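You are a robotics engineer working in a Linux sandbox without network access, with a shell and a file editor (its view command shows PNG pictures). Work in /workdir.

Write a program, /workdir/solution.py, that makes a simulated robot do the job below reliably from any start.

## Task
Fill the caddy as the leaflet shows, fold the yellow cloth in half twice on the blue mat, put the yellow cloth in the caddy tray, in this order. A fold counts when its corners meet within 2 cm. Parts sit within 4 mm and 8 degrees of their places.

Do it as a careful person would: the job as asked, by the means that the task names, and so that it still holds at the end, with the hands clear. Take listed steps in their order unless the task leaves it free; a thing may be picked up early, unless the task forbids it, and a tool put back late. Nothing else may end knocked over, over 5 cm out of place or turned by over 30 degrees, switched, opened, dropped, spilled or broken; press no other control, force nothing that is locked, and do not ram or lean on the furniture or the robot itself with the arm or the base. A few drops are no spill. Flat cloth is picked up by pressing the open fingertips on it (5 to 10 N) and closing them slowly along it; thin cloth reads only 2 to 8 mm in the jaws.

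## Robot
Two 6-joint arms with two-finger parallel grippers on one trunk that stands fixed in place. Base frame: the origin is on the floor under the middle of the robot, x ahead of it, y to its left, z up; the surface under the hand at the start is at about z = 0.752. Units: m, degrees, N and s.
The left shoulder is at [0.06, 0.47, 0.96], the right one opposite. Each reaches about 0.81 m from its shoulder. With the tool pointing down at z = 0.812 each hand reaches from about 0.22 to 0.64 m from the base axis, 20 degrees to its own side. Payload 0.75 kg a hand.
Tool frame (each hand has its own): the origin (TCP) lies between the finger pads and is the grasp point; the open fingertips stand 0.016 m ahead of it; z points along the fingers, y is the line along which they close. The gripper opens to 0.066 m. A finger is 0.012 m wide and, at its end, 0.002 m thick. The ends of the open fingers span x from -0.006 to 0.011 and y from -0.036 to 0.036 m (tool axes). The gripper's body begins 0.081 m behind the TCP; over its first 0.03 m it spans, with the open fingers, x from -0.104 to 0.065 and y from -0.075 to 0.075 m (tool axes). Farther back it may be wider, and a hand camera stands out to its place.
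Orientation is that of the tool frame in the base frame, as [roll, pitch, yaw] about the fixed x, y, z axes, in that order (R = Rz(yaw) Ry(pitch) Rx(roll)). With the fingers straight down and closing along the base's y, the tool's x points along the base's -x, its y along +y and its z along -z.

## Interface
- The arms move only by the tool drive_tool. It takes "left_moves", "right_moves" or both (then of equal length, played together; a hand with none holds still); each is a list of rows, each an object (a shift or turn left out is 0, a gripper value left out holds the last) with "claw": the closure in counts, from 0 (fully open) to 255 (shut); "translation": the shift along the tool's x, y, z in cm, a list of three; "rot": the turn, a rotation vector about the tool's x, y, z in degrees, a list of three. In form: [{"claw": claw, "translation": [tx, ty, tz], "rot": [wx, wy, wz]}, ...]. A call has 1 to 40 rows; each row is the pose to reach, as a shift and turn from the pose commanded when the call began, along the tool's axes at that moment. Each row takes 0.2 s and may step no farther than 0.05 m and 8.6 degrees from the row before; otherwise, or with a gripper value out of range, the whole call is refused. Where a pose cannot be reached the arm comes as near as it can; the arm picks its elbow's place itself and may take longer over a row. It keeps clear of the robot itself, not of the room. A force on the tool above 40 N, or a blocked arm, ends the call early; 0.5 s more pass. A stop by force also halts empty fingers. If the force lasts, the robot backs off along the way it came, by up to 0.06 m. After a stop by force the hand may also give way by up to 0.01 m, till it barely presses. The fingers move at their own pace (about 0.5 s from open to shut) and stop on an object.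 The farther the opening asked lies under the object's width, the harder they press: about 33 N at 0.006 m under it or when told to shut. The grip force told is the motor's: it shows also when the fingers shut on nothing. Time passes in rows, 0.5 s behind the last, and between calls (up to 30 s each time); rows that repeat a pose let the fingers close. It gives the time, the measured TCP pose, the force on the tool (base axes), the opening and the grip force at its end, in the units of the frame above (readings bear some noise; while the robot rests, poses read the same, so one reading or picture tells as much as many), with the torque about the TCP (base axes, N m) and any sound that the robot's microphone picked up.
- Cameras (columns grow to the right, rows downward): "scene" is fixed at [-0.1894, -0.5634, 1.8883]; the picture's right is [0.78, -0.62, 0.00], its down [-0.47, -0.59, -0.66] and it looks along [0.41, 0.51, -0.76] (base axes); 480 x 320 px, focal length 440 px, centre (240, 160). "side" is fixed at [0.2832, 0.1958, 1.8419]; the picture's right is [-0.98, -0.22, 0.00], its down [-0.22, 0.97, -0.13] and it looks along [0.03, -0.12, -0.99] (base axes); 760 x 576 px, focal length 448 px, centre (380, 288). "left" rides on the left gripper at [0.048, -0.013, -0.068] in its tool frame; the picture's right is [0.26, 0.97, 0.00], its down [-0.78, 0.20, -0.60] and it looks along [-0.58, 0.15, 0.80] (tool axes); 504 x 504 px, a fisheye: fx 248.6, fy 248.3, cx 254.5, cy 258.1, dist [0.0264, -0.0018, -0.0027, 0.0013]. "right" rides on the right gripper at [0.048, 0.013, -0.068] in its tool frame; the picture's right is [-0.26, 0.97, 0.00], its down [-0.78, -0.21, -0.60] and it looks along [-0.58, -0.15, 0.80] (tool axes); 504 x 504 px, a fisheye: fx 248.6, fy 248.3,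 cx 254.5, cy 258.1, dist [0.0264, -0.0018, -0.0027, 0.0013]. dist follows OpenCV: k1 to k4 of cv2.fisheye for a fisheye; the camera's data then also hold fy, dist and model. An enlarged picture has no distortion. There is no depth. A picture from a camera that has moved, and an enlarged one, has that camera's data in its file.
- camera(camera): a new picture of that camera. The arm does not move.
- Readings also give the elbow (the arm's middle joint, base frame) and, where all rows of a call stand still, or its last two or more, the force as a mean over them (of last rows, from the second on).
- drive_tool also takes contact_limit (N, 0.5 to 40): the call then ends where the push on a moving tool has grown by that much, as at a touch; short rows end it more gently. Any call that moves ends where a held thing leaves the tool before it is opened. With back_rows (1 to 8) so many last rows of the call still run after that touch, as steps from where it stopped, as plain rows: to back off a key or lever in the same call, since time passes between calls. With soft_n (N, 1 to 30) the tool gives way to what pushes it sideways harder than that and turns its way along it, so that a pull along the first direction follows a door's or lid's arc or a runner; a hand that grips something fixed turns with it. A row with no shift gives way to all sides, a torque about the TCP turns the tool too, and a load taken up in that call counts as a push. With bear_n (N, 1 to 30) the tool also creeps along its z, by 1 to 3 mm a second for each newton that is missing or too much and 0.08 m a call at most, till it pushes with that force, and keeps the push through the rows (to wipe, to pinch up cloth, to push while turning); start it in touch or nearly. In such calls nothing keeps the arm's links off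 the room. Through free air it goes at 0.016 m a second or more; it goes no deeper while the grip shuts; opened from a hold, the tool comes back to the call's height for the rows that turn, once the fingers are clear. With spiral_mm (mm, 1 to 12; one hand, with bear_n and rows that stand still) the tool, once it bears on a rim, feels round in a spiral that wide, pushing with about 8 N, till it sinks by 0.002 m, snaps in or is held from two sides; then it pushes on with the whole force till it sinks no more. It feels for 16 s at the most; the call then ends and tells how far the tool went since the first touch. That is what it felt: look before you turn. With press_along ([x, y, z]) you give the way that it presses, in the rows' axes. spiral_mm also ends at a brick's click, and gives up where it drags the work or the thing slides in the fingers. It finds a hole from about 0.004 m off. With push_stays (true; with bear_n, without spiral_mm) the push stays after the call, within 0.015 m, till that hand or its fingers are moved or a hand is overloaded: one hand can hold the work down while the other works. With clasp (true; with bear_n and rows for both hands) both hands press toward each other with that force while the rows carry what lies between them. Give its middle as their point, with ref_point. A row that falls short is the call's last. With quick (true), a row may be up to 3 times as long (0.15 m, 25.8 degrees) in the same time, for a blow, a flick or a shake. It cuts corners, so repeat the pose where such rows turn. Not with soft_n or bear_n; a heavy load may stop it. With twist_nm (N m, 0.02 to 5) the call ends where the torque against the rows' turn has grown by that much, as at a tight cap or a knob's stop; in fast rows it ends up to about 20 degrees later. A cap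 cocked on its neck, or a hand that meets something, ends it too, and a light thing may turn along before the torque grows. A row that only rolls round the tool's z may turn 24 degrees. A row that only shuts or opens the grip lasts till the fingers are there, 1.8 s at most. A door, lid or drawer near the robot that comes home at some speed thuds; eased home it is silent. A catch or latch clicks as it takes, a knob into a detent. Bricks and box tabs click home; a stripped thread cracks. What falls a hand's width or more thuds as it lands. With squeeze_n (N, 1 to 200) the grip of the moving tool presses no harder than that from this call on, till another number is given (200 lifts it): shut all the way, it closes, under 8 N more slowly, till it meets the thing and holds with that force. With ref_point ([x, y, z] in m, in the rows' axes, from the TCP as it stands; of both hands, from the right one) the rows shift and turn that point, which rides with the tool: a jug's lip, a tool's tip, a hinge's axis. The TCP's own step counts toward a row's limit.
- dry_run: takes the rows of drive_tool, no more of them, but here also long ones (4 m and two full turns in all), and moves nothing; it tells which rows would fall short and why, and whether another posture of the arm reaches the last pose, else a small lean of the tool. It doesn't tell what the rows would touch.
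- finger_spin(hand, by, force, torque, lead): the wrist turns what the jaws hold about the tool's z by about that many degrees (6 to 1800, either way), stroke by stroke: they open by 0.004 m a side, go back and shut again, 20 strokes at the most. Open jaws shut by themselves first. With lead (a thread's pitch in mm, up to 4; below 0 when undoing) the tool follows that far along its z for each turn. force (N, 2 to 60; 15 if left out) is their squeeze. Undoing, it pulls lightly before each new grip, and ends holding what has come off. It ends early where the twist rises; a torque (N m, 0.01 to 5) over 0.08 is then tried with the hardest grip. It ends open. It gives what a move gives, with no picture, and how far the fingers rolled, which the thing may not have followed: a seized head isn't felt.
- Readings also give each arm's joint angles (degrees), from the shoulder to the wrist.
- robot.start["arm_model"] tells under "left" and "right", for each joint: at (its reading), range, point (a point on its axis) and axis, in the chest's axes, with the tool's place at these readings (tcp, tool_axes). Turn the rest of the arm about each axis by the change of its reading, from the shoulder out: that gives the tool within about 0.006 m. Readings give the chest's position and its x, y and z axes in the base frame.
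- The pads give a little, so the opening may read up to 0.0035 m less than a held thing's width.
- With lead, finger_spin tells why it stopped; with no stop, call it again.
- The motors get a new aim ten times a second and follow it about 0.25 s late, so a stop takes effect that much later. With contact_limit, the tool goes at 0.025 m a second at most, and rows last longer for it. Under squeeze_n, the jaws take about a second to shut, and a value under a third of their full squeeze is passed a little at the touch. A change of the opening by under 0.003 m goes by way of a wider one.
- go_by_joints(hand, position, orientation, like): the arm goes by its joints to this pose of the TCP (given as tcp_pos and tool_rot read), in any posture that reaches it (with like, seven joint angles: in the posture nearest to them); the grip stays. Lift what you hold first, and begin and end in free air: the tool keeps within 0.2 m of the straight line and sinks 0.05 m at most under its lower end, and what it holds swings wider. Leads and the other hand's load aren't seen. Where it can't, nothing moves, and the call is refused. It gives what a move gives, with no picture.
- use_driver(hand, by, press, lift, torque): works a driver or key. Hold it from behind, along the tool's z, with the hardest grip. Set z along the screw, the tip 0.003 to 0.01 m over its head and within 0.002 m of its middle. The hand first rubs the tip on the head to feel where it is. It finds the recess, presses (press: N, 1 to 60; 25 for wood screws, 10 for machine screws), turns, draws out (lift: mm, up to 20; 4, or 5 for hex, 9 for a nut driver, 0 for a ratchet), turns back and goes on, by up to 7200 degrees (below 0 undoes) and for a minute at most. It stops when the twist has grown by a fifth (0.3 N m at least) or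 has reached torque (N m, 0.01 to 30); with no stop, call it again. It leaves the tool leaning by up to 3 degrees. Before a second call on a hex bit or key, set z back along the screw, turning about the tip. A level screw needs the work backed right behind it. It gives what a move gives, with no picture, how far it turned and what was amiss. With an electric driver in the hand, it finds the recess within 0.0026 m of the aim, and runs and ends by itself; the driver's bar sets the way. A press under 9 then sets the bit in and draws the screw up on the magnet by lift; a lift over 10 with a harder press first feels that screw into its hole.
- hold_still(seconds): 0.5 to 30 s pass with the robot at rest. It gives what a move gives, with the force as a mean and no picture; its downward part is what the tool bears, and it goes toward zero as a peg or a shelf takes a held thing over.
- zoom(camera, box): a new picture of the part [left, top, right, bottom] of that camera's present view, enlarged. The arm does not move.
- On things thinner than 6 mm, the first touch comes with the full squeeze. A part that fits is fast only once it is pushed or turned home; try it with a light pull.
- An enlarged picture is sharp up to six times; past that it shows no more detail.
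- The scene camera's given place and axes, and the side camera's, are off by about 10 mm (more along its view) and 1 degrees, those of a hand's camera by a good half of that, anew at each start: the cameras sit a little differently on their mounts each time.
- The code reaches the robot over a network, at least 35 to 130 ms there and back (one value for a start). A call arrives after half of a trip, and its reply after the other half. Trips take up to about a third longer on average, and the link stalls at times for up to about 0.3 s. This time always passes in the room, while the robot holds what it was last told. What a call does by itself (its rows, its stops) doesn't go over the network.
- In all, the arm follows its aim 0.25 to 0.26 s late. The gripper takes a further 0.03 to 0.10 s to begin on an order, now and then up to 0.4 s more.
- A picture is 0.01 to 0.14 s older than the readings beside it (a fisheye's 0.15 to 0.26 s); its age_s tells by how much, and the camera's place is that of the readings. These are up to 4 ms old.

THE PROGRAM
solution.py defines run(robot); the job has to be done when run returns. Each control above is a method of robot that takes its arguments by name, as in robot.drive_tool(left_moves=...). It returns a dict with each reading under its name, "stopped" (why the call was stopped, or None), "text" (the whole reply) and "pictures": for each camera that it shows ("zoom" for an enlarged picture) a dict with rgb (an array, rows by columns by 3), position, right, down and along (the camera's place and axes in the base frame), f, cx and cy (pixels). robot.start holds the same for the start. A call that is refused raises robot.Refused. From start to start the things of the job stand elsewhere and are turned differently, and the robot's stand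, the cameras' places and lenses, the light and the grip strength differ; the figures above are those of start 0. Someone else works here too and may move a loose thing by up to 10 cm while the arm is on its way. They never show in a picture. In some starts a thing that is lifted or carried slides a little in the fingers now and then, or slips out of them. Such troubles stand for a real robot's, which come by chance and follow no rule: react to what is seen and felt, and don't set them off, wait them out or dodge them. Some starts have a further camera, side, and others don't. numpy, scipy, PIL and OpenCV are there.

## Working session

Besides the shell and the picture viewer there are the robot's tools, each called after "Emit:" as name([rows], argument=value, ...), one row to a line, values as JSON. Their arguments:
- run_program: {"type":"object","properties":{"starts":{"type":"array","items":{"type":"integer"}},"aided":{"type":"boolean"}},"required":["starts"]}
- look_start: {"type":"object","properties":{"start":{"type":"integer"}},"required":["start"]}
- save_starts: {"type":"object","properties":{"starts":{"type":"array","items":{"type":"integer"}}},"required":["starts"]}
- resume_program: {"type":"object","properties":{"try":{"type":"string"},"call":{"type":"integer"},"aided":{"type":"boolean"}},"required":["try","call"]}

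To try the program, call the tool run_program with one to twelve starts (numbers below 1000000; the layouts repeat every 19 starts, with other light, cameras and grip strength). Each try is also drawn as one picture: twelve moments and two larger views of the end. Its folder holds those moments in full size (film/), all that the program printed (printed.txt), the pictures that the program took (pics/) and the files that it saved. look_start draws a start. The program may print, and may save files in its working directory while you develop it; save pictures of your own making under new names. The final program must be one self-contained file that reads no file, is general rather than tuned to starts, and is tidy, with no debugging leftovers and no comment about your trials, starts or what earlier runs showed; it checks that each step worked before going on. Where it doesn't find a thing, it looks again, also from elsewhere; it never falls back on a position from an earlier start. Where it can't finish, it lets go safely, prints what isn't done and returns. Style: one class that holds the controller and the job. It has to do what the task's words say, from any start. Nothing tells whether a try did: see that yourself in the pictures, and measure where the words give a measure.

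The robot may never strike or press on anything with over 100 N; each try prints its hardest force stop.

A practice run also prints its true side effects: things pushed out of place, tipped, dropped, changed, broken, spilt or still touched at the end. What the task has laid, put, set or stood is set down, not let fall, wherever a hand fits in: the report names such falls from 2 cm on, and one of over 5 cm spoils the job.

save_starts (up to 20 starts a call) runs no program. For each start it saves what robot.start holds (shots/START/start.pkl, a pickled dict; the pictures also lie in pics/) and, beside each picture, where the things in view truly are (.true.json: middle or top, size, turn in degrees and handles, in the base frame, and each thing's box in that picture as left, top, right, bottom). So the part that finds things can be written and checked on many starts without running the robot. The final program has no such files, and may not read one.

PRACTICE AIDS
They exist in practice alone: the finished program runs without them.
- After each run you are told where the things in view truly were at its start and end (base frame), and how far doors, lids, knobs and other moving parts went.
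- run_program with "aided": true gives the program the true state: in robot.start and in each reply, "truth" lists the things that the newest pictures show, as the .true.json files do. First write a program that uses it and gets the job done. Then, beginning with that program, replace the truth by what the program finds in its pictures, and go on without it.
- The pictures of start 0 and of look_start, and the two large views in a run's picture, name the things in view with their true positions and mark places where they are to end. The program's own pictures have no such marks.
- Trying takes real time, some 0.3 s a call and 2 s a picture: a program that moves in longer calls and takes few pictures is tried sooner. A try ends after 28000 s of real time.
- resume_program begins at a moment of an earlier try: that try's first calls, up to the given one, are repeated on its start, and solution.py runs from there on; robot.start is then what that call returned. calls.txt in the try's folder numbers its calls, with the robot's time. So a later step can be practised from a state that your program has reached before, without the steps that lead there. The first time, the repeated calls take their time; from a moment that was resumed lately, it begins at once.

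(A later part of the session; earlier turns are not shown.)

Emit:
run_program(starts=[229,230,231,232,233,235,236,238,239,241,243,244], aided=true)

```text
start 229: the program ran to its end; ended at 633 s after 375 calls; force stops 0; side effects: none; picture: runs/045_start229/film.png
truly, at the start (base frame, m): screen mist bottle middle [0.451, 0.297, 0.806], turned -11.0 degrees; dusting brush middle [0.399, 0.148, 0.798], turned -103.0 degrees; swab box middle [0.361, 0.344, 0.79], turned 110.0 degrees; lens pen middle [0.292, 0.3, 0.796], turned -77.0 degrees; dropper bottle middle [0.359, 0.263, 0.793], turned -81.0 degrees; yellow cloth middle [0.555, 0.356, 0.767], its own corners [[0.454, 0.421, 0.751], [0.464, 0.313, 0.751], [0.621, 0.26, 0.751], [0.623, 0.382, 0.805]], 30% lying open; blue mat top [0.47, 0.04, 0.752], turned -90.0 degrees; caddy tray top [0.405, -0.27, 0.754], turned -90.0 degrees; cleaning caddy middle [0.433, -0.27, 0.767], turned -90.0 degrees
truly, at the end (base frame, m): screen mist bottle middle [0.532, -0.195, 0.81], turned -67.0 degrees; dusting brush middle [0.531, -0.237, 0.8], turned -112.0 degrees; swab box middle [0.531, -0.278, 0.794], turned 0.0 degrees; lens pen middle [0.333, -0.004, 0.762], turned 65.0 degrees; dropper bottle middle [0.359, 0.263, 0.793], turned -81.0 degrees; yellow cloth middle [0.555, 0.356, 0.767], its own corners [[0.454, 0.422, 0.751], [0.464, 0.313, 0.751], [0.621, 0.26, 0.751], [0.624, 0.382, 0.806]], 30% lying open; blue mat top [0.47, 0.04, 0.752], turned -90.0 degrees; caddy tray top [0.404, -0.27, 0.754], turned -90.0 degrees; cleaning caddy middle [0.432, -0.27, 0.767], turned -90.0 degrees

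start 230: the program ran to its end; ended at 1211 s after 651 calls; force stops 0; side effects: none; picture: runs/045_start230/film.png
truly, at the start (base frame, m): screen mist bottle middle [0.309, 0.08, 0.808], turned -50.0 degrees; dusting brush middle [0.448, 0.271, 0.796], turned 77.0 degrees; swab box middle [0.318, 0.345, 0.79], turned -116.0 degrees; lens pen middle [0.498, 0.448, 0.796], turned -114.0 degrees; dropper bottle middle [0.386, 0.315, 0.793], turned 125.0 degrees; yellow cloth middle [0.582, 0.351, 0.767], its own corners [[0.47, 0.416, 0.751], [0.478, 0.312, 0.751], [0.663, 0.249, 0.751], [0.667, 0.454, 0.751]], 38% lying open; blue mat top [0.47, 0.04, 0.752], turned -90.0 degrees; caddy tray top [0.405, -0.27, 0.754], turned -90.0 degrees; cleaning caddy middle [0.433, -0.27, 0.767], turned -90.0 degrees
truly, at the end (base frame, m): screen mist bottle middle [0.533, -0.193, 0.81], turned -79.0 degrees; dusting brush middle [0.533, -0.237, 0.8], turned 62.0 degrees; swab box middle [0.532, -0.279, 0.794], turned 179.0 degrees; lens pen middle [0.532, -0.315, 0.8], turned -144.0 degrees; dropper bottle middle [0.533, -0.349, 0.797], turned 127.0 degrees; yellow cloth middle [0.398, 0.053, 0.769], its own corners [[0.309, 0.005, 0.753], [0.372, 0.028, 0.768], [0.357, 0.185, 0.769], [0.419, 0.14, 0.753]], 26% lying open; blue mat top [0.47, 0.04, 0.752], turned -90.0 degrees; caddy tray top [0.405, -0.27, 0.754], turned -90.0 degrees; cleaning caddy middle [0.433, -0.27, 0.767], turned -90.0 degrees; leaflet middle [0.796, -0.008, 0.883], turned -87.0 degrees

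start 231: the program ran to its end; ended at 233 s after 96 calls; force stops 0; side effects: none; picture: runs/045_start231/film.png
truly, at the start (base frame, m): screen mist bottle middle [0.319, 0.275, 0.806], turned 108.0 degrees; dusting brush middle [0.279, 0.461, 0.796], turned -12.0 degrees; swab box middle [0.307, 0.341, 0.79], turned 126.0 degrees; lens pen middle [0.364, 0.424, 0.796], turned -70.0 degrees; dropper bottle middle [0.374, 0.321, 0.793], turned -69.0 degrees; yellow cloth middle [0.585, 0.385, 0.767], its own corners [[0.476, 0.425, 0.757], [0.505, 0.346, 0.751], [0.647, 0.308, 0.751], [0.627, 0.471, 0.769]], 32% lying open; blue mat top [0.47, 0.04, 0.752], turned -90.0 degrees; caddy tray top [0.405, -0.27, 0.754], turned -90.0 degrees; cleaning caddy middle [0.433, -0.27, 0.767], turned -90.0 degrees
truly, at the end (base frame, m): screen mist bottle middle [0.319, 0.275, 0.806], turned 108.0 degrees; dusting brush middle [0.279, 0.461, 0.796], turned -12.0 degrees; swab box middle [0.307, 0.341, 0.79], turned 126.0 degrees; lens pen middle [0.364, 0.424, 0.796], turned -70.0 degrees; dropper bottle middle [0.374, 0.321, 0.793], turned -69.0 degrees; yellow cloth middle [0.585, 0.385, 0.767], its own corners [[0.476, 0.425, 0.757], [0.505, 0.346, 0.751], [0.647, 0.308, 0.751], [0.627, 0.471, 0.769]], 32% lying open; blue mat top [0.47, 0.04, 0.752], turned -90.0 degrees; caddy tray top [0.405, -0.27, 0.754], turned -90.0 degrees; cleaning caddy middle [0.433, -0.27, 0.767], turned -90.0 degrees

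start 232: the program ran to its end; ended at 1033 s after 542 calls; force stops 0; side effects: none; picture: runs/045_start232/film.png
truly, at the start (base frame, m): screen mist bottle middle [0.397, 0.139, 0.808], turned -129.0 degrees; dusting brush middle [0.408, 0.43, 0.796], turned 9.0 degrees; swab box middle [0.342, 0.28, 0.79], turned -170.0 degrees; lens pen middle [0.348, 0.427, 0.796], turned -99.0 degrees; dropper bottle middle [0.309, 0.351, 0.793], turned 77.0 degrees; yellow cloth middle [0.568, 0.377, 0.768], its own corners [[0.455, 0.386, 0.757], [0.493, 0.346, 0.751], [0.642, 0.327, 0.751], [0.588, 0.479, 0.774]], 28% lying open; blue mat top [0.47, 0.04, 0.752], turned -90.0 degrees; caddy tray top [0.405, -0.27, 0.754], turned -90.0 degrees; cleaning caddy middle [0.433, -0.27, 0.767], turned -90.0 degrees
truly, at the end (base frame, m): screen mist bottle middle [0.534, -0.193, 0.81], turned -174.0 degrees; dusting brush middle [0.534, -0.236, 0.8], turned -37.0 degrees; swab box middle [0.534, -0.278, 0.794], turned 90.0 degrees; lens pen middle [0.533, -0.315, 0.8], turned -113.0 degrees; dropper bottle middle [0.532, -0.351, 0.797], turned 63.0 degrees; yellow cloth middle [0.407, 0.015, 0.772], its own corners [[0.401, 0.044, 0.753], [0.355, -0.115, 0.756], [0.395, 0.079, 0.757], [0.361, 0.138, 0.753]], 31% lying open; blue mat top [0.47, 0.04, 0.752], turned -90.0 degrees; caddy tray top [0.405, -0.27, 0.754], turned -90.0 degrees; cleaning caddy middle [0.433, -0.27, 0.767], turned -90.0 degrees; leaflet middle [0.809, -0.028, 0.883], turned -98.0 degrees

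start 233: the program ran to its end; ended at 1010 s after 530 calls; force stops 0; side effects: none; picture: runs/045_start233/film.png
truly, at the start (base frame, m): screen mist bottle middle [0.352, 0.346, 0.806], turned 40.0 degrees; dusting brush middle [0.432, 0.201, 0.798], turned 20.0 degrees; swab box middle [0.32, 0.443, 0.79], turned 56.0 degrees; lens pen middle [0.459, 0.452, 0.796], turned -94.0 degrees; dropper bottle middle [0.412, 0.281, 0.793], turned 120.0 degrees; yellow cloth middle [0.546, 0.358, 0.771], its own corners [[0.448, 0.422, 0.761], [0.464, 0.307, 0.751], [0.607, 0.245, 0.751], [0.543, 0.381, 0.806]], 27% lying open; blue mat top [0.47, 0.04, 0.752], turned -90.0 degrees; caddy tray top [0.405, -0.27, 0.754], turned -90.0 degrees; cleaning caddy middle [0.433, -0.27, 0.767], turned -90.0 degrees
truly, at the end (base frame, m): screen mist bottle middle [0.53, -0.194, 0.81], turned 177.0 degrees; dusting brush middle [0.532, -0.237, 0.8], turned -10.0 degrees; swab box middle [0.532, -0.277, 0.794], turned 1.0 degrees; lens pen middle [0.531, -0.315, 0.8], turned -125.0 degrees; dropper bottle middle [0.532, -0.349, 0.797], turned 91.0 degrees; yellow cloth middle [0.546, 0.358, 0.771], its own corners [[0.448, 0.422, 0.761], [0.464, 0.307, 0.751], [0.607, 0.245, 0.751], [0.543, 0.381, 0.806]], 27% lying open; blue mat top [0.47, 0.04, 0.752], turned -90.0 degrees; caddy tray top [0.404, -0.271, 0.754], turned -89.0 degrees; cleaning caddy middle [0.432, -0.27, 0.767], turned -89.0 degrees

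start 235: the program ran to its end; ended at 984 s after 583 calls; force stops 0; side effects: none; picture: runs/045_start235/film.png
truly, at the start (base frame, m): screen mist bottle middle [0.328, 0.137, 0.808], turned -43.0 degrees; dusting brush middle [0.274, 0.294, 0.796], turned -72.0 degrees; swab box middle [0.334, 0.259, 0.79], turned -111.0 degrees; lens pen middle [0.464, 0.374, 0.796], turned -89.0 degrees; dropper bottle middle [0.396, 0.299, 0.793], turned 156.0 degrees; yellow cloth middle [0.565, 0.364, 0.767], its own corners [[0.459, 0.416, 0.759], [0.502, 0.349, 0.751], [0.641, 0.293, 0.751], [0.637, 0.472, 0.751]], 27% lying open; blue mat top [0.47, 0.04, 0.752], turned -90.0 degrees; caddy tray top [0.405, -0.27, 0.754], turned -90.0 degrees; cleaning caddy middle [0.433, -0.27, 0.767], turned -90.0 degrees
truly, at the end (base frame, m): screen mist bottle middle [0.533, -0.194, 0.81], turned -72.0 degrees; dusting brush middle [0.533, -0.237, 0.8], turned -87.0 degrees; swab box middle [0.534, -0.279, 0.794], turned -179.0 degrees; lens pen middle [0.533, -0.315, 0.8], turned 74.0 degrees; dropper bottle middle [0.532, -0.35, 0.797], turned 127.0 degrees; yellow cloth middle [0.413, 0.045, 0.774], its own corners [[0.339, 0.119, 0.759], [0.395, 0.068, 0.753], [0.45, -0.103, 0.764], [0.365, -0.01, 0.766]], 24% lying open; blue mat top [0.47, 0.04, 0.752], turned -90.0 degrees; caddy tray top [0.405, -0.27, 0.754], turned -90.0 degrees; cleaning caddy middle [0.433, -0.27, 0.767], turned -90.0 degrees

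start 236: the program ran to its end; ended at 1109 s after 593 calls; force stops 0; side effects: none; picture: runs/045_start236/film.png
truly, at the start (base frame, m): screen mist bottle middle [0.318, 0.285, 0.806], turned -52.0 degrees; dusting brush middle [0.434, 0.362, 0.796], turned 101.0 degrees; swab box middle [0.309, 0.443, 0.79], turned -109.0 degrees; lens pen middle [0.374, 0.301, 0.796], turned -69.0 degrees; dropper bottle middle [0.351, 0.185, 0.795], turned -131.0 degrees; yellow cloth middle [0.582, 0.351, 0.767], its own corners [[0.47, 0.416, 0.751], [0.478, 0.311, 0.751], [0.663, 0.248, 0.751], [0.667, 0.454, 0.751]], 38% lying open; blue mat top [0.47, 0.04, 0.752], turned -90.0 degrees; caddy tray top [0.405, -0.27, 0.754], turned -90.0 degrees; cleaning caddy middle [0.433, -0.27, 0.767], turned -90.0 degrees; leaflet middle [0.784, 0.016, 0.883], turned -89.0 degrees
truly, at the end (base frame, m): screen mist bottle middle [0.534, -0.193, 0.81], turned -111.0 degrees; dusting brush middle [0.534, -0.237, 0.8], turned 55.0 degrees; swab box middle [0.532, -0.278, 0.794], turned 179.0 degrees; lens pen middle [0.532, -0.316, 0.8], turned -70.0 degrees; dropper bottle middle [0.532, -0.35, 0.797], turned -146.0 degrees; yellow cloth middle [0.408, 0.041, 0.772], its own corners [[0.358, 0.071, 0.783], [0.465, -0.027, 0.753], [0.426, -0.003, 0.753], [0.407, -0.007, 0.801]], 23% lying open; blue mat top [0.47, 0.04, 0.752], turned -90.0 degrees; caddy tray top [0.405, -0.27, 0.754], turned -90.0 degrees; leaflet middle [0.784, 0.016, 0.883], turned -89.0 degrees; cleaning caddy middle [0.433, -0.27, 0.767], turned -90.0 degrees

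start 238: the program ran to its end; ended at 1032 s after 561 calls; force stops 0; side effects: none; picture: runs/045_start238/film.png
truly, at the start (base frame, m): screen mist bottle middle [0.403, 0.139, 0.808], turned -21.0 degrees; dusting brush middle [0.421, 0.327, 0.796], turned 44.0 degrees; swab box middle [0.335, 0.204, 0.792], turned -7.0 degrees; lens pen middle [0.331, 0.379, 0.796], turned -97.0 degrees; dropper bottle middle [0.283, 0.397, 0.793], turned 42.0 degrees; yellow cloth middle [0.555, 0.401, 0.768], its own corners [[0.439, 0.462, 0.751], [0.469, 0.364, 0.751], [0.645, 0.336, 0.751], [0.609, 0.493, 0.751]], 33% lying open; blue mat top [0.47, 0.09, 0.752], turned -90.0 degrees; caddy tray top [0.405, -0.22, 0.754], turned -90.0 degrees; cleaning caddy middle [0.433, -0.22, 0.767], turned -90.0 degrees
truly, at the end (base frame, m): screen mist bottle middle [0.533, -0.143, 0.81], turned -67.0 degrees; dusting brush middle [0.533, -0.186, 0.8], turned -2.0 degrees; swab box middle [0.534, -0.228, 0.794], turned -90.0 degrees; lens pen middle [0.532, -0.265, 0.8], turned -114.0 degrees; dropper bottle middle [0.532, -0.299, 0.797], turned -2.0 degrees; yellow cloth middle [0.447, 0.124, 0.755], its own corners [[0.457, 0.255, 0.764], [0.335, 0.266, 0.761], [0.316, -0.014, 0.753], [0.475, -0.02, 0.755]], 73% lying open; blue mat top [0.47, 0.09, 0.752], turned -90.0 degrees; caddy tray top [0.405, -0.22, 0.754], turned -90.0 degrees; cleaning caddy middle [0.433, -0.22, 0.767], turned -90.0 degrees; leaflet middle [0.818, 0.004, 0.883], turned -98.0 degrees

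start 239: the program ran to its end; ended at 1066 s after 561 calls; force stops 0; side effects: none; picture: runs/045_start239/film.png
truly, at the start (base frame, m): screen mist bottle middle [0.392, 0.364, 0.806], turned -75.0 degrees; dusting brush middle [0.398, 0.25, 0.796], turned 111.0 degrees; swab box middle [0.37, 0.425, 0.79], turned -139.0 degrees; lens pen middle [0.278, 0.266, 0.796], turned -86.0 degrees; dropper bottle middle [0.353, 0.07, 0.795], turned -131.0 degrees; yellow cloth middle [0.509, 0.315, 0.771], its own corners [[0.427, 0.397, 0.751], [0.447, 0.278, 0.751], [0.562, 0.233, 0.751], [0.518, 0.426, 0.756]], 24% lying open; blue mat top [0.42, -0.01, 0.752], turned -90.0 degrees; caddy tray top [0.355, -0.32, 0.754], turned -90.0 degrees; cleaning caddy middle [0.383, -0.32, 0.767], turned -90.0 degrees
truly, at the end (base frame, m): screen mist bottle middle [0.485, -0.262, 0.81], turned -94.0 degrees; dusting brush middle [0.485, -0.303, 0.8], turned 82.0 degrees; swab box middle [0.485, -0.345, 0.794], turned -179.0 degrees; lens pen middle [0.485, -0.382, 0.8], turned -69.0 degrees; dropper bottle middle [0.484, -0.416, 0.797], turned -129.0 degrees; yellow cloth middle [0.419, -0.007, 0.76], its own corners [[0.413, 0.132, 0.773], [0.28, 0.09, 0.753], [0.347, -0.009, 0.761], [0.471, -0.116, 0.771]], 49% lying open; blue mat top [0.42, -0.01, 0.752], turned -90.0 degrees; caddy tray top [0.357, -0.336, 0.754], turned -90.0 degrees; cleaning caddy middle [0.385, -0.336, 0.767], turned -90.0 degrees; leaflet middle [0.81, -0.081, 0.883], turned -107.0 degrees

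start 241: the program ran to its end; ended at 1174 s after 641 calls; force stops 0; side effects: none; picture: runs/045_start241/film.png
truly, at the start (base frame, m): screen mist bottle middle [0.331, 0.254, 0.806], turned 138.0 degrees; dusting brush middle [0.508, 0.267, 0.796], turned 159.0 degrees; swab box middle [0.498, 0.455, 0.79], turned 104.0 degrees; lens pen middle [0.394, 0.408, 0.796], turned -72.0 degrees; dropper bottle middle [0.303, 0.373, 0.793], turned 66.0 degrees; yellow cloth middle [0.566, 0.36, 0.768], its own corners [[0.461, 0.435, 0.751], [0.49, 0.326, 0.751], [0.638, 0.261, 0.751], [0.625, 0.441, 0.751]], 28% lying open; blue mat top [0.47, 0.04, 0.752], turned -90.0 degrees; caddy tray top [0.405, -0.27, 0.754], turned -90.0 degrees; cleaning caddy middle [0.433, -0.27, 0.767], turned -90.0 degrees
truly, at the end (base frame, m): screen mist bottle middle [0.533, -0.194, 0.81], turned 93.0 degrees; dusting brush middle [0.532, -0.237, 0.8], turned 128.0 degrees; swab box middle [0.532, -0.278, 0.794], turned -1.0 degrees; lens pen middle [0.533, -0.316, 0.8], turned -90.0 degrees; dropper bottle middle [0.532, -0.35, 0.797], turned 22.0 degrees; yellow cloth middle [0.394, -0.277, 0.759], its own corners [[0.322, -0.213, 0.755], [0.333, -0.216, 0.757], [0.329, -0.239, 0.758], [0.325, -0.251, 0.777]], 26% lying open; blue mat top [0.47, 0.04, 0.752], turned -90.0 degrees; caddy tray top [0.405, -0.27, 0.754], turned -90.0 degrees; cleaning caddy middle [0.433, -0.27, 0.767], turned -90.0 degrees

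start 243: the program ran to its end; ended at 1197 s after 635 calls; force stops 0; side effects: none; picture: runs/045_start243/film.png
truly, at the start (base frame, m): screen mist bottle middle [0.462, 0.282, 0.806], turned -56.0 degrees; dusting brush middle [0.377, 0.288, 0.796], turned -118.0 degrees; swab box middle [0.307, 0.398, 0.79], turned -170.0 degrees; lens pen middle [0.401, 0.347, 0.796], turned -97.0 degrees; dropper bottle middle [0.45, 0.367, 0.793], turned -108.0 degrees; yellow cloth middle [0.582, 0.351, 0.767], its own corners [[0.47, 0.416, 0.751], [0.478, 0.311, 0.751], [0.663, 0.248, 0.751], [0.667, 0.454, 0.751]], 38% lying open; blue mat top [0.47, 0.04, 0.752], turned -90.0 degrees; caddy tray top [0.405, -0.27, 0.754], turned -90.0 degrees; cleaning caddy middle [0.433, -0.27, 0.767], turned -90.0 degrees
truly, at the end (base frame, m): screen mist bottle middle [0.533, -0.193, 0.81], turned -116.0 degrees; dusting brush middle [0.532, -0.236, 0.8], turned -104.0 degrees; swab box middle [0.532, -0.278, 0.794], turned 91.0 degrees; lens pen middle [0.533, -0.314, 0.8], turned -112.0 degrees; dropper bottle middle [0.533, -0.349, 0.797], turned -137.0 degrees; yellow cloth middle [0.392, 0.0, 0.758], its own corners [[0.33, 0.07, 0.773], [0.339, 0.064, 0.77], [0.328, 0.073, 0.753], [0.327, 0.061, 0.753]], 25% lying open; blue mat top [0.47, 0.04, 0.752], turned -90.0 degrees; caddy tray top [0.405, -0.27, 0.754], turned -90.0 degrees; cleaning caddy middle [0.433, -0.27, 0.767], turned -90.0 degrees

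start 244: the program ran to its end; ended at 900 s after 513 calls; force stops 0; side effects: none; picture: runs/045_start244/film.png
truly, at the start (base frame, m): screen mist bottle middle [0.283, 0.348, 0.806], turned -101.0 degrees; dusting brush middle [0.416, 0.439, 0.796], turned 74.0 degrees; swab box middle [0.348, 0.409, 0.79], turned 115.0 degrees; lens pen middle [0.417, 0.339, 0.796], turned -67.0 degrees; dropper bottle middle [0.428, 0.259, 0.793], turned 25.0 degrees; yellow cloth middle [0.582, 0.351, 0.767], its own corners [[0.47, 0.416, 0.751], [0.478, 0.311, 0.751], [0.663, 0.248, 0.751], [0.667, 0.454, 0.751]], 38% lying open; blue mat top [0.47, 0.04, 0.752], turned -90.0 degrees; caddy tray top [0.405, -0.27, 0.754], turned -90.0 degrees; cleaning caddy middle [0.433, -0.27, 0.767], turned -90.0 degrees
truly, at the end (base frame, m): screen mist bottle middle [0.533, -0.193, 0.81], turned -160.0 degrees; dusting brush middle [0.532, -0.238, 0.8], turned 30.0 degrees; swab box middle [0.533, -0.279, 0.794], turned 1.0 degrees; lens pen middle [0.532, -0.316, 0.8], turned -82.0 degrees; dropper bottle middle [0.532, -0.35, 0.797], turned -4.0 degrees; yellow cloth middle [0.402, -0.275, 0.759], its own corners [[0.335, -0.214, 0.757], [0.345, -0.199, 0.765], [0.339, -0.207, 0.761], [0.336, -0.209, 0.755]], 27% lying open; blue mat top [0.47, 0.04, 0.752], turned -90.0 degrees; caddy tray top [0.405, -0.27, 0.754], turned -90.0 degrees; cleaning caddy middle [0.433, -0.27, 0.767], turned -90.0 degrees
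```

```bash
cd /workdir; python3 dev/r3.py 45 | cut -c1-330
```

```text
== 229                  ~~~~~~~~~~~~^^
  File "solution.py", line 1456, in fill_caddy
    self.place(item)
    ~~~~~~~~~~^^^^^^
  File "solution.py", line 1440, in place
    raise RuntimeError(f"the {item.name} could not be put into its socket")
RuntimeError: the lens pen could not be put into its socket


== 230 two 0.075 0 0.005 four 0.027 0.0035 .
 F1 l(7,-5,2)[4,-3]4 =8; r(0,-4,12)[6,4]0 ->[-6,-1] r(-7,-7,13)[1,2]0 =5; ok
   GRIP2 b27 gap2.3 [0,0,1,-2,-5,-3] l(4,-9,2)[2,0]3 =4; r(-11,-12,16)[0,0]1 =5; ok
   GRIP2 b29 gap9.8 [-1,-3,-2,-1,-1,-1] REJECT[234, 132, 147, 126] 19 p35
h !the cloth slipped or caughth
 F1 l(8,0,3)[0,5]14 =8; r(10,-2,6)[13,0]6 ->[-13,3] r(-5,2,1)[0,2]2 ->[8,1] r(1,2,0)[1,3]1 =5; ok
   GRIP2 b27 gap1.7 [-2,-1,4,1,-1,-1] l(8,-1,4)[3,0]9 =6; r(-8,3,1)[0,2]1 ->[31,0] r(27,-7,-3)[27,-4]5 ->[-1,7] r(25,-6,-2)[25,-3]5 =25; REJECT[284, 137, 300, 139] 8 p81
 TimeoutError
== 231               ~~~~~~~~~~~~^^
  File "solution.py", line 1456, in fill_caddy
    self.place(item)
    ~~~~~~~~~~^^^^^^
  File "solution.py", line 1440, in place
    raise RuntimeError(f"the {item.name} could not be put into its socket")
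RuntimeError: the mist bottle could not be put into its socket


== 232 two 0.075 25 0.005 four 0.021 0.0055  !the cloth slipped or caughth !a corner of the cloth could not be th !the hands would meeth..
 F1 l(-3,4,4)[-6,9]17 ->[7,11] l(13,19,-4)[-7,8]17 =14; r(-30,28,0)[0,0]1 ->[28,1] r(-7,22,5)[-10,23]5 ->[6,3] r(-6,22,8)[-11,25]6 ->[6,1] r(-8,21,7)[-12,24]6 =26; REJECT[286, 127, 312, 139] 10 p52
 TimeoutError
== 233 fill_caddy();j.park(*HANDS);j.checkpoint('filled');j.dump();os.rename('log.pkl','items.pkl');del j.pics[:]
                  ~~~~~~~~~~~~^^
  File "solution.py", line 1460, in fill_caddy
    raise RuntimeError("not all items stay in their sockets")
RuntimeError: not all items stay in their sockets


== 235 two 0.075 0 0.005 four 0.021 0.0055 h.
 F1 l(-6,-6,6)[0,4]1 =7; r(-4,1,9)[0,0]2 ->[4,6] r(-2,3,9)[0,0]3 =5; ok
   GRIP2 b27 gap2.2 [-1,-2,1,3,2,1] l(-6,-6,7)[-1,4]1 =7; r(-8,4,9)[0,0]6 =5; ok
   GRIP2 b29 gap2.2 [-1,-2,0,3,0,-1] l(-6,-7,7)[-1,4]1 =7; r(-7,2,8)[0,0]6 ->[-1,7] r(-9,4,5)[0,0]4 ->[3,6] r(-9,4,6)[0,0]4 =6; ok
   GRIP2 b31 gap2.3 [-2,-1,1,4,0,0] l(-8,-10,5)[-1,6]2 ->[2,9] l(-8,-2,5)[0,0]1 =7; r(-10,4,8)[0,0]3 =4; ok
   GRIP2 b27 gap2.0 [-2,0,2,0,-4,-4] l(-7,-4,5)[0,2]0 =6; r(-8,2,8)[0,0]4 =5; ok
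   GRIP2 b29 gap2.2 [-3,-4,-1,2,2,2] l(-7,-6,5)[-1,4]0 =8; r(-5,2,7)[0,0]4 ->[-1,8] r(-6,3,7)[0,0]3 =5; ok
   GRIP2 b31 gap2.4 [0,0,1,4,0,0] (-8,-9,5)(11,24,-2)(7,12,8)m38[-4,18]2 ->[4,-11] (-8,-10,5)(10,18,-2)(6,7,8)m34[-4,20]1 ->[4,-6] (-8,-10,4)(9,18,-2)(6,6,8)m33[-4,20]1 =25; REJECT[163, 147, 150, 132] 3 p94
 TimeoutError
== 236 two 0.066 25 0.008 four 0.021 0.0035 ..
 F1 l(4,2,13)[3,0]2 =7; r(1,4,5)[0,2]1 =5; ok
   GRIP2 b27 gap2.5 [-3,-3,-2,0,0,0] REJECT[143, 148, 135, 145] 16 p31
h !the hands would meeth
 F1 l(-28,-27,7)[0,0]0 =3; r(13,-16,0)[0,0]7 ->[-6,32] r(9,11,4)[-1,12]5 =12; ok
   GRIP2 b27 gap2.6 [-3,-7,2,2,1,1] (-31,-27,5)(2,-59,3)(-34,-53,20)m66[36,0]6 ->[36,1] (-1,0,7)(26,-37,2)(-6,-20,13)m46[11,3]1 ->[-2,-10] (-2,0,3)(28,-39,2)(-5,-22,15)m49[10,5]2 =15; (-2,0,3)(28,-39,2)(-5,-22,15)m49[-3,18]0 ->[3,-1] (-2,0,3)(26,-38,2)(-8,-19,18)m47[-6,15]1 ->[6,-4] (-2,0,3)(26,-39,2)(-8,-20,15)m48[-6,16]1 =20; 
 TimeoutError
== 238 two 0.075 25 0.008 four 0.027 0.0035 .
 F1 l(6,-4,2)[3,-1]4 =8; r(-6,-5,18)[0,0]1 ->[4,10] r(-5,1,16)[0,0]2 =5; ok
   GRIP2 b27 gap2.3 [-5,-5,2,1,2,1] l(6,-4,2)[2,-1]4 =7; r(-8,-1,18)[0,0]2 ->[0,8] r(-8,3,17)[0,0]2 =6; ok
   GRIP2 b29 gap2.7 [-5,-2,-1,1,-2,-2] (4,-5,1)(4,7,14)(12,-15,22)m29[0,30]5 ->[3,21] (-1,2,1)(3,17,0)(9,10,11)m17[-3,17]19 =17; REJECT[150, 154, 150, 135] 0 p43
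h !the cloth slipped or caughth. TimeoutError
== 239 two 0.066 0 0.008 four 0.021 0.0035  !the cloth slipped or caught !the left hand was held up !the left hand was held up !the left hand was held up !the left hand was held uph...
 F1 REJECT[298, 102, 312, 144] 9 p43
h. TimeoutError
== 241 two 0.075 0 0.008 four 0.027 0.0055 .
 F1 l(5,-3,3)[3,-2]4 =12; r(-3,1,9)[0,3]5 =6; ok
   GRIP2 b27 gap3.0 [-5,-4,-1,2,1,0] (4,-14,1)(-1,6,11)(0,-2,18)m22[-1,7]2 ->[1,-1] (7,-16,1)(-3,9,3)(-4,1,11)m27[-1,6]2 =10; ok
   GRIP4 b27 gap8.3 [-2,1,2,-3,-2,-2] (10,-16,0)(4,-1,13)(-1,-19,16)m24[-1,16]1 ->[8,2] (10,-16,0)(4,1,9)(2,-17,12)m20[2,15]2 =14; ok END (10,-16,0) (4,1,9) (2,-17,12) max 20
 !the right hand was held uph.
 F1 l(7,2,4)[4,-1]4 =12; r(-14,2,16)[0,0]2 ->[8,6] r(-13,4,13)[-1,6]3 ->[6,2] r(-12,5,14)[-2,9]2 =9; ok
   GRIP2 b27 gap2.9 [-6,-6,-1,1,0,0] (7,-6,3)(17,-30,4)(6,-18,28)m34[0,13]13 ->[2,13] (12,-3,1)(17,-21,5)(-6,5,15)m36[0,0]5 ->[6,-18] (13,-5,1)(12,-20,4)(-3,-14,25)m30[7,-2]12 ->[-5,-9] (13,-5,1)(7,-19,4)(-13,-15,20)m33[9,-3]10 =15; ok
   GRIP4 b27 gap3.9 [-3,0,0,1,0,0] TimeoutError
== 243 two 0.066 25 0.008 four 0.027 0.0055 .
 F1 l(15,0,10)[14,-3]0 ->[-14,-1] l(1,-1,9)[0,0]1 =4; r(3,3,13)[3,4]0 =8; ok
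   GRIP2 b27 gap2.0 [-4,-5,3,2,1,0] l(0,-5,8)[0,1]0 =6; r(6,-4,11)[6,0]2 ->[-8,15] r(-2,9,9)[0,10]1 =10; ok
   GRIP2 b29 gap3.1 [-5,-6,-2,2,0,0] REJECT[143, 151, 140, 143] 7 p38
h !the right hand was held uph
 F1 l(-2,-8,1)[0,0]2 =8; r(-4,1,6)[13,-3]14 ->[-13,16] r(-21,15,2)[0,2]2 ->[14,-1] r(-12,11,3)[0,6]5 =7; ok
   GRIP2 b27 gap2.0 [-2,-4,0,0,0,-1] l(-1,-8,1)[0,0]2 =7; r(-11,3,2)[0,0]6 ->[0,11] r(-10,7,3)[0,3]7 ->[1,7] r(-11,9,2)[0,4]6 ->[3,5] r(-13,11,1)[0,6]5 =7; ok
   GRIP2 b29 gap2.4 [-5,-4,-3,0,0,-1] TimeoutError
== 244 two 0.075 25 0.008 four 0.021 0.0055 ..
 F1 l(4,4,9)[3,0]0 =8; r(6,8,2)[6,0]6 ->[-6,3] r(-3,10,0)[0,0]3 =7; ok
   GRIP2 b27 gap2.2 [-5,-5,-2,2,2,2] l(3,-3,9)[2,4]1 =7; r(7,4,2)[7,-3]6 ->[-7,7] r(1,11,2)[0,0]4 =4; ok
   GRIP2 b29 gap2.1 [-5,-5,-3,0,0,0] l(2,-4,9)[1,5]2 =7; r(4,-1,1)[2,-1]4 ->[-3,10] r(1,7,2)[2,-1]3 =4; ok
   GRIP2 b31 gap4.6 [-4,-6,-2,0,0,0] (0,-4,3)(-1,13,9)(-12,9,9)m18[0,5]2 ->[13,-7] (0,-4,2)(3,13,10)(-1,3,5)m19[-1,12]0 =15; ok
   GRIP4 b21 gap2.4 [1,2,-1,1,2,0] (-1,-6,2)(4,12,9)(-7,0,9)m19[-6,16]1 ->[14,-3] (-1,-5,2)(9,10,10)(3,2,6)m19[0,15]0 =14; ok END (-1,-5,2) (9,10,10) (3,2,6) max 19
```

```bash
cd /workdir && ls && ls runs | tail -15 && for s in 229 231 233; do echo "== $s"; tail -40 runs/045_start$s/out.txt 2>/dev/null || tail -40 runs/045_start$s/printed.txt; done
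```

```text
__pycache__
dev
old
pics
runs
shots
solution.py
src
start0
v
044_start223
044_start224
044_start226
045_start229
045_start230
045_start231
045_start232
045_start233
045_start235
045_start236
045_start238
045_start239
045_start241
045_start243
045_start244
== 229
 479.0 let_go right lens pen -> None p58
 479.0 pick right lens pen -> (False, [-164.0, -34.0, 864.0], -204, None, 0.0278) p58
 484.3 survey -> None p59
 484.3 next_step lens pen -> ('right', [-140.0, -40.0, 752.0], 'from', [-94.0, -64.0, 762.0], 'LYING') p59
 504.4 let_go right lens pen -> None p61
 504.4 pick right lens pen -> (False, [-166.0, -33.0, 865.0], -203, None, 0.0278) p61
 509.6 survey -> None p62
 509.6 next_step lens pen -> ('right', [-140.0, -40.0, 752.0], 'from', [-94.0, -64.0, 762.0], 'LYING') p62
 530.6 let_go right lens pen -> None p64
 530.6 pick right lens pen -> (False, [-165.0, -33.0, 866.0], -203, None, 0.0282) p64
 535.9 survey -> None p65
 535.9 next_step lens pen -> ('right', [-140.0, -40.0, 752.0], 'from', [-94.0, -64.0, 762.0], 'LYING') p65
 556.0 let_go right lens pen -> None p67
 556.0 pick right lens pen -> (False, [-162.0, -34.0, 863.0], -203, None, 0.0279) p67
 561.2 survey -> None p68
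 561.2 next_step lens pen -> ('right', [-140.0, -40.0, 752.0], 'from', [-94.0, -64.0, 762.0], 'LYING') p68
 581.8 let_go right lens pen -> None p70
 581.8 pick right lens pen -> (False, [-164.0, -32.0, 863.0], -203, None, 0.0279) p70
 587.0 survey -> None p71
 587.0 next_step lens pen -> ('right', [-140.0, -40.0, 752.0], 'from', [-94.0, -64.0, 762.0], 'LYING') p71
 607.4 let_go right lens pen -> None p73
 607.4 pick right lens pen -> (False, [-162.0, -34.0, 867.0], -204, None, 0.0277) p73
 612.6 survey -> None p74
 612.6 next_step lens pen -> ('right', [-140.0, -40.0, 752.0], 'from', [-94.0, -63.0, 762.0], 'LYING') p74
 632.8 let_go right lens pen -> None p76
 632.8 pick right lens pen -> (False, [-165.0, -32.0, 862.0], -203, None, 0.028) p76
Traceback (most recent call last):
  File "solution.py", line 1869, in run
    try: j = Dbg.begin(robot, globals().get('CK')); experiment(j)
                                                    ~~~~~~~~~~^^^
  File "solution.py", line 1969, in experiment
    j.get_ready();j.fill_caddy();j.park(*HANDS);j.checkpoint('filled');j.dump();os.rename('log.pkl','items.pkl');del j.pics[:]
                  ~~~~~~~~~~~~^^
  File "solution.py", line 1456, in fill_caddy
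    self.place(item)
    ~~~~~~~~~~^^^^^^
  File "solution.py", line 1440, in place
    raise RuntimeError(f"the {item.name} could not be put into its socket")
RuntimeError: the lens pen could not be put into its socket

== 231
  75.9 pick left mist bottle -> (False, [-20.0, 297.0, 900.0], -20, None, 0.066) p17
  97.5 survey -> None p21
  97.5 next_step mist bottle -> ('left', [-140.0, -40.0, 752.0], 'from', [-151.0, 235.0, 750.0], 'up') p21
 103.2 pick left mist bottle -> (False, [-150.0, 236.0, 891.0], -45, None, 0.0539) p22
 103.2 next_step mist bottle -> ('left', [-181.0, -68.0, 768.0], 'from', [40.0, 285.0, 766.0], 'LYING') p22
 108.3 pick left mist bottle -> (False, [-18.0, 293.0, 900.0], -20, None, 0.0662) p24
 131.0 survey -> None p28
 131.0 next_step mist bottle -> ('left', [-140.0, -40.0, 752.0], 'from', [-151.0, 235.0, 750.0], 'up') p28
 135.7 pick left mist bottle -> (False, [-152.0, 235.0, 890.0], -45, None, 0.0538) p29
 135.7 next_step mist bottle -> ('left', [-181.0, -68.0, 768.0], 'from', [40.0, 287.0, 766.0], 'LYING') p29
 141.2 pick left mist bottle -> (False, [-17.0, 295.0, 900.0], -20, None, 0.0658) p31
 157.6 survey -> None p34
 157.6 next_step mist bottle -> ('left', [-140.0, -40.0, 752.0], 'from', [-151.0, 233.0, 750.0], 'up') p34
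 163.7 pick left mist bottle -> (False, [-153.0, 235.0, 888.0], -46, None, 0.0542) p35
 163.7 next_step mist bottle -> ('left', [-181.0, -68.0, 768.0], 'from', [41.0, 287.0, 766.0], 'LYING') p35
 168.8 pick left mist bottle -> (False, [-16.0, 295.0, 902.0], -20, None, 0.066) p37
 192.3 survey -> None p41
 192.3 next_step mist bottle -> ('left', [-140.0, -40.0, 752.0], 'from', [-151.0, 235.0, 750.0], 'up') p41
 197.7 pick left mist bottle -> (False, [-151.0, 236.0, 890.0], -45, None, 0.054) p42
 197.7 next_step mist bottle -> ('left', [-181.0, -68.0, 768.0], 'from', [40.0, 284.0, 766.0], 'LYING') p42
 203.2 pick left mist bottle -> (False, [-17.0, 293.0, 902.0], -20, None, 0.066) p44
 219.0 survey -> None p47
 219.0 next_step mist bottle -> ('left', [-140.0, -40.0, 752.0], 'from', [-151.0, 233.0, 750.0], 'up') p47
 225.1 pick left mist bottle -> (False, [-153.0, 234.0, 887.0], -45, None, 0.054) p48
 225.1 next_step mist bottle -> ('left', [-181.0, -68.0, 768.0], 'from', [41.0, 289.0, 766.0], 'LYING') p48
 230.5 pick left mist bottle -> (False, [-16.0, 297.0, 902.0], -20, None, 0.0661) p50
Traceback (most recent call last):
  File "solution.py", line 1869, in run
    try: j = Dbg.begin(robot, globals().get('CK')); experiment(j)
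                                                    ~~~~~~~~~~^^^
  File "solution.py", line 1969, in experiment
    j.get_ready();j.fill_caddy();j.park(*HANDS);j.checkpoint('filled');j.dump();os.rename('log.pkl','items.pkl');del j.pics[:]
                  ~~~~~~~~~~~~^^
  File "solution.py", line 1456, in fill_caddy
    self.place(item)
    ~~~~~~~~~~^^^^^^
  File "solution.py", line 1440, in place
    raise RuntimeError(f"the {item.name} could not be put into its socket")
RuntimeError: the mist bottle could not be put into its socket

== 233
 915.2 in_socket mist bottle -> False p145
 915.2 insert mist bottle -> (np.False_, 0.17, [60.5, -232.9, 754.0]) p145
 915.2 next_step mist bottle -> ('right', [60.0, -233.0, 754.0], 'from', [-140.0, -40.0, 752.0], 'up') p145
 932.7 pick right mist bottle -> (True, [-141.0, -39.0, 810.0], 60, [-1.2, 0.0, 57.9], 0.0312) p147
 939.9 check_grasp right mist bottle -> sc 1.07 gap 31.2 foot [-1.3 -0.4 57.5] tilt [0.6 0.3] err [1.  0.4 0.5] T1 p148
 939.9 enter_socket mist bottle -> (False, [1.5, -1.3, 0.6]) p148
 948.8 check_grasp right mist bottle -> sc 1.03 gap 31.2 foot [-1.1 -0.7 57.5] tilt [0.4 0.5] err [ 0.3 -0.3  0.1] T0 p149
 958.3 let_go right mist bottle -> [-140.3, -40.4, 753.5] p149
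 961.5 locate_caddy -> ([-38.7, -310.3, 750.0], np.float64(0.88)) p150
 961.5 in_socket mist bottle -> False p150
 961.5 insert mist bottle -> (np.False_, 0.18, [60.1, -232.8, 754.0]) p150
 961.5 next_step mist bottle -> ('right', [60.0, -233.0, 754.0], 'from', [-140.0, -40.0, 752.0], 'up') p150
 975.8 pick right mist bottle -> (True, [-141.0, -40.0, 810.0], 60, [-0.2, 0.0, 58.0], 0.031) p152
 983.4 check_grasp right mist bottle -> sc 1.07 gap 31.0 foot [-0.6 -0.3 57.3] tilt [0.4 0.2] err [1.1 0.3 0. ] T1 p153
 986.4 check_grasp right mist bottle -> sc 0.98 gap 31.0 foot [-0.3 -0.1 56.9] tilt [0.3 0.1] err [1.4 0.6 1.1] T0 p154
 995.0 enter_socket mist bottle -> (True, [-0.2, 0.1, 0.7]) p154
 999.3 let_go right mist bottle -> [61.4, -232.8, 754.7] p154
 999.3 in_socket mist bottle -> False p155
1004.3 locate_caddy -> ([-38.9, -310.7, 750.0], np.float64(1.03)) p156
1004.3 in_socket mist bottle -> True p156
1004.3 insert mist bottle -> (np.True_, 0.6, [59.7, -232.9, 754.0]) p156
1006.1 locate_caddy -> ([-38.9, -310.9, 750.0], np.float64(1.0)) p157
1009.2 in_socket mist bottle -> False p158
1009.2 in_socket mist bottle -> False p159
1009.2 in_socket dusting brush -> True p159
1009.2 in_socket swab box -> True p159
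1009.2 in_socket lens pen -> True p159
1009.2 in_socket dropper bottle -> True p159
1009.2 items_in_place -> 4 p159
Traceback (most recent call last):
  File "solution.py", line 1869, in run
    try: j = Dbg.begin(robot, globals().get('CK')); experiment(j)
                                                    ~~~~~~~~~~^^^
  File "solution.py", line 1969, in experiment
    j.get_ready();j.fill_caddy();j.park(*HANDS);j.checkpoint('filled');j.dump();os.rename('log.pkl','items.pkl');del j.pics[:]
                  ~~~~~~~~~~~~^^
  File "solution.py", line 1460, in fill_caddy
    raise RuntimeError("not all items stay in their sockets")
RuntimeError: not all items stay in their sockets
```

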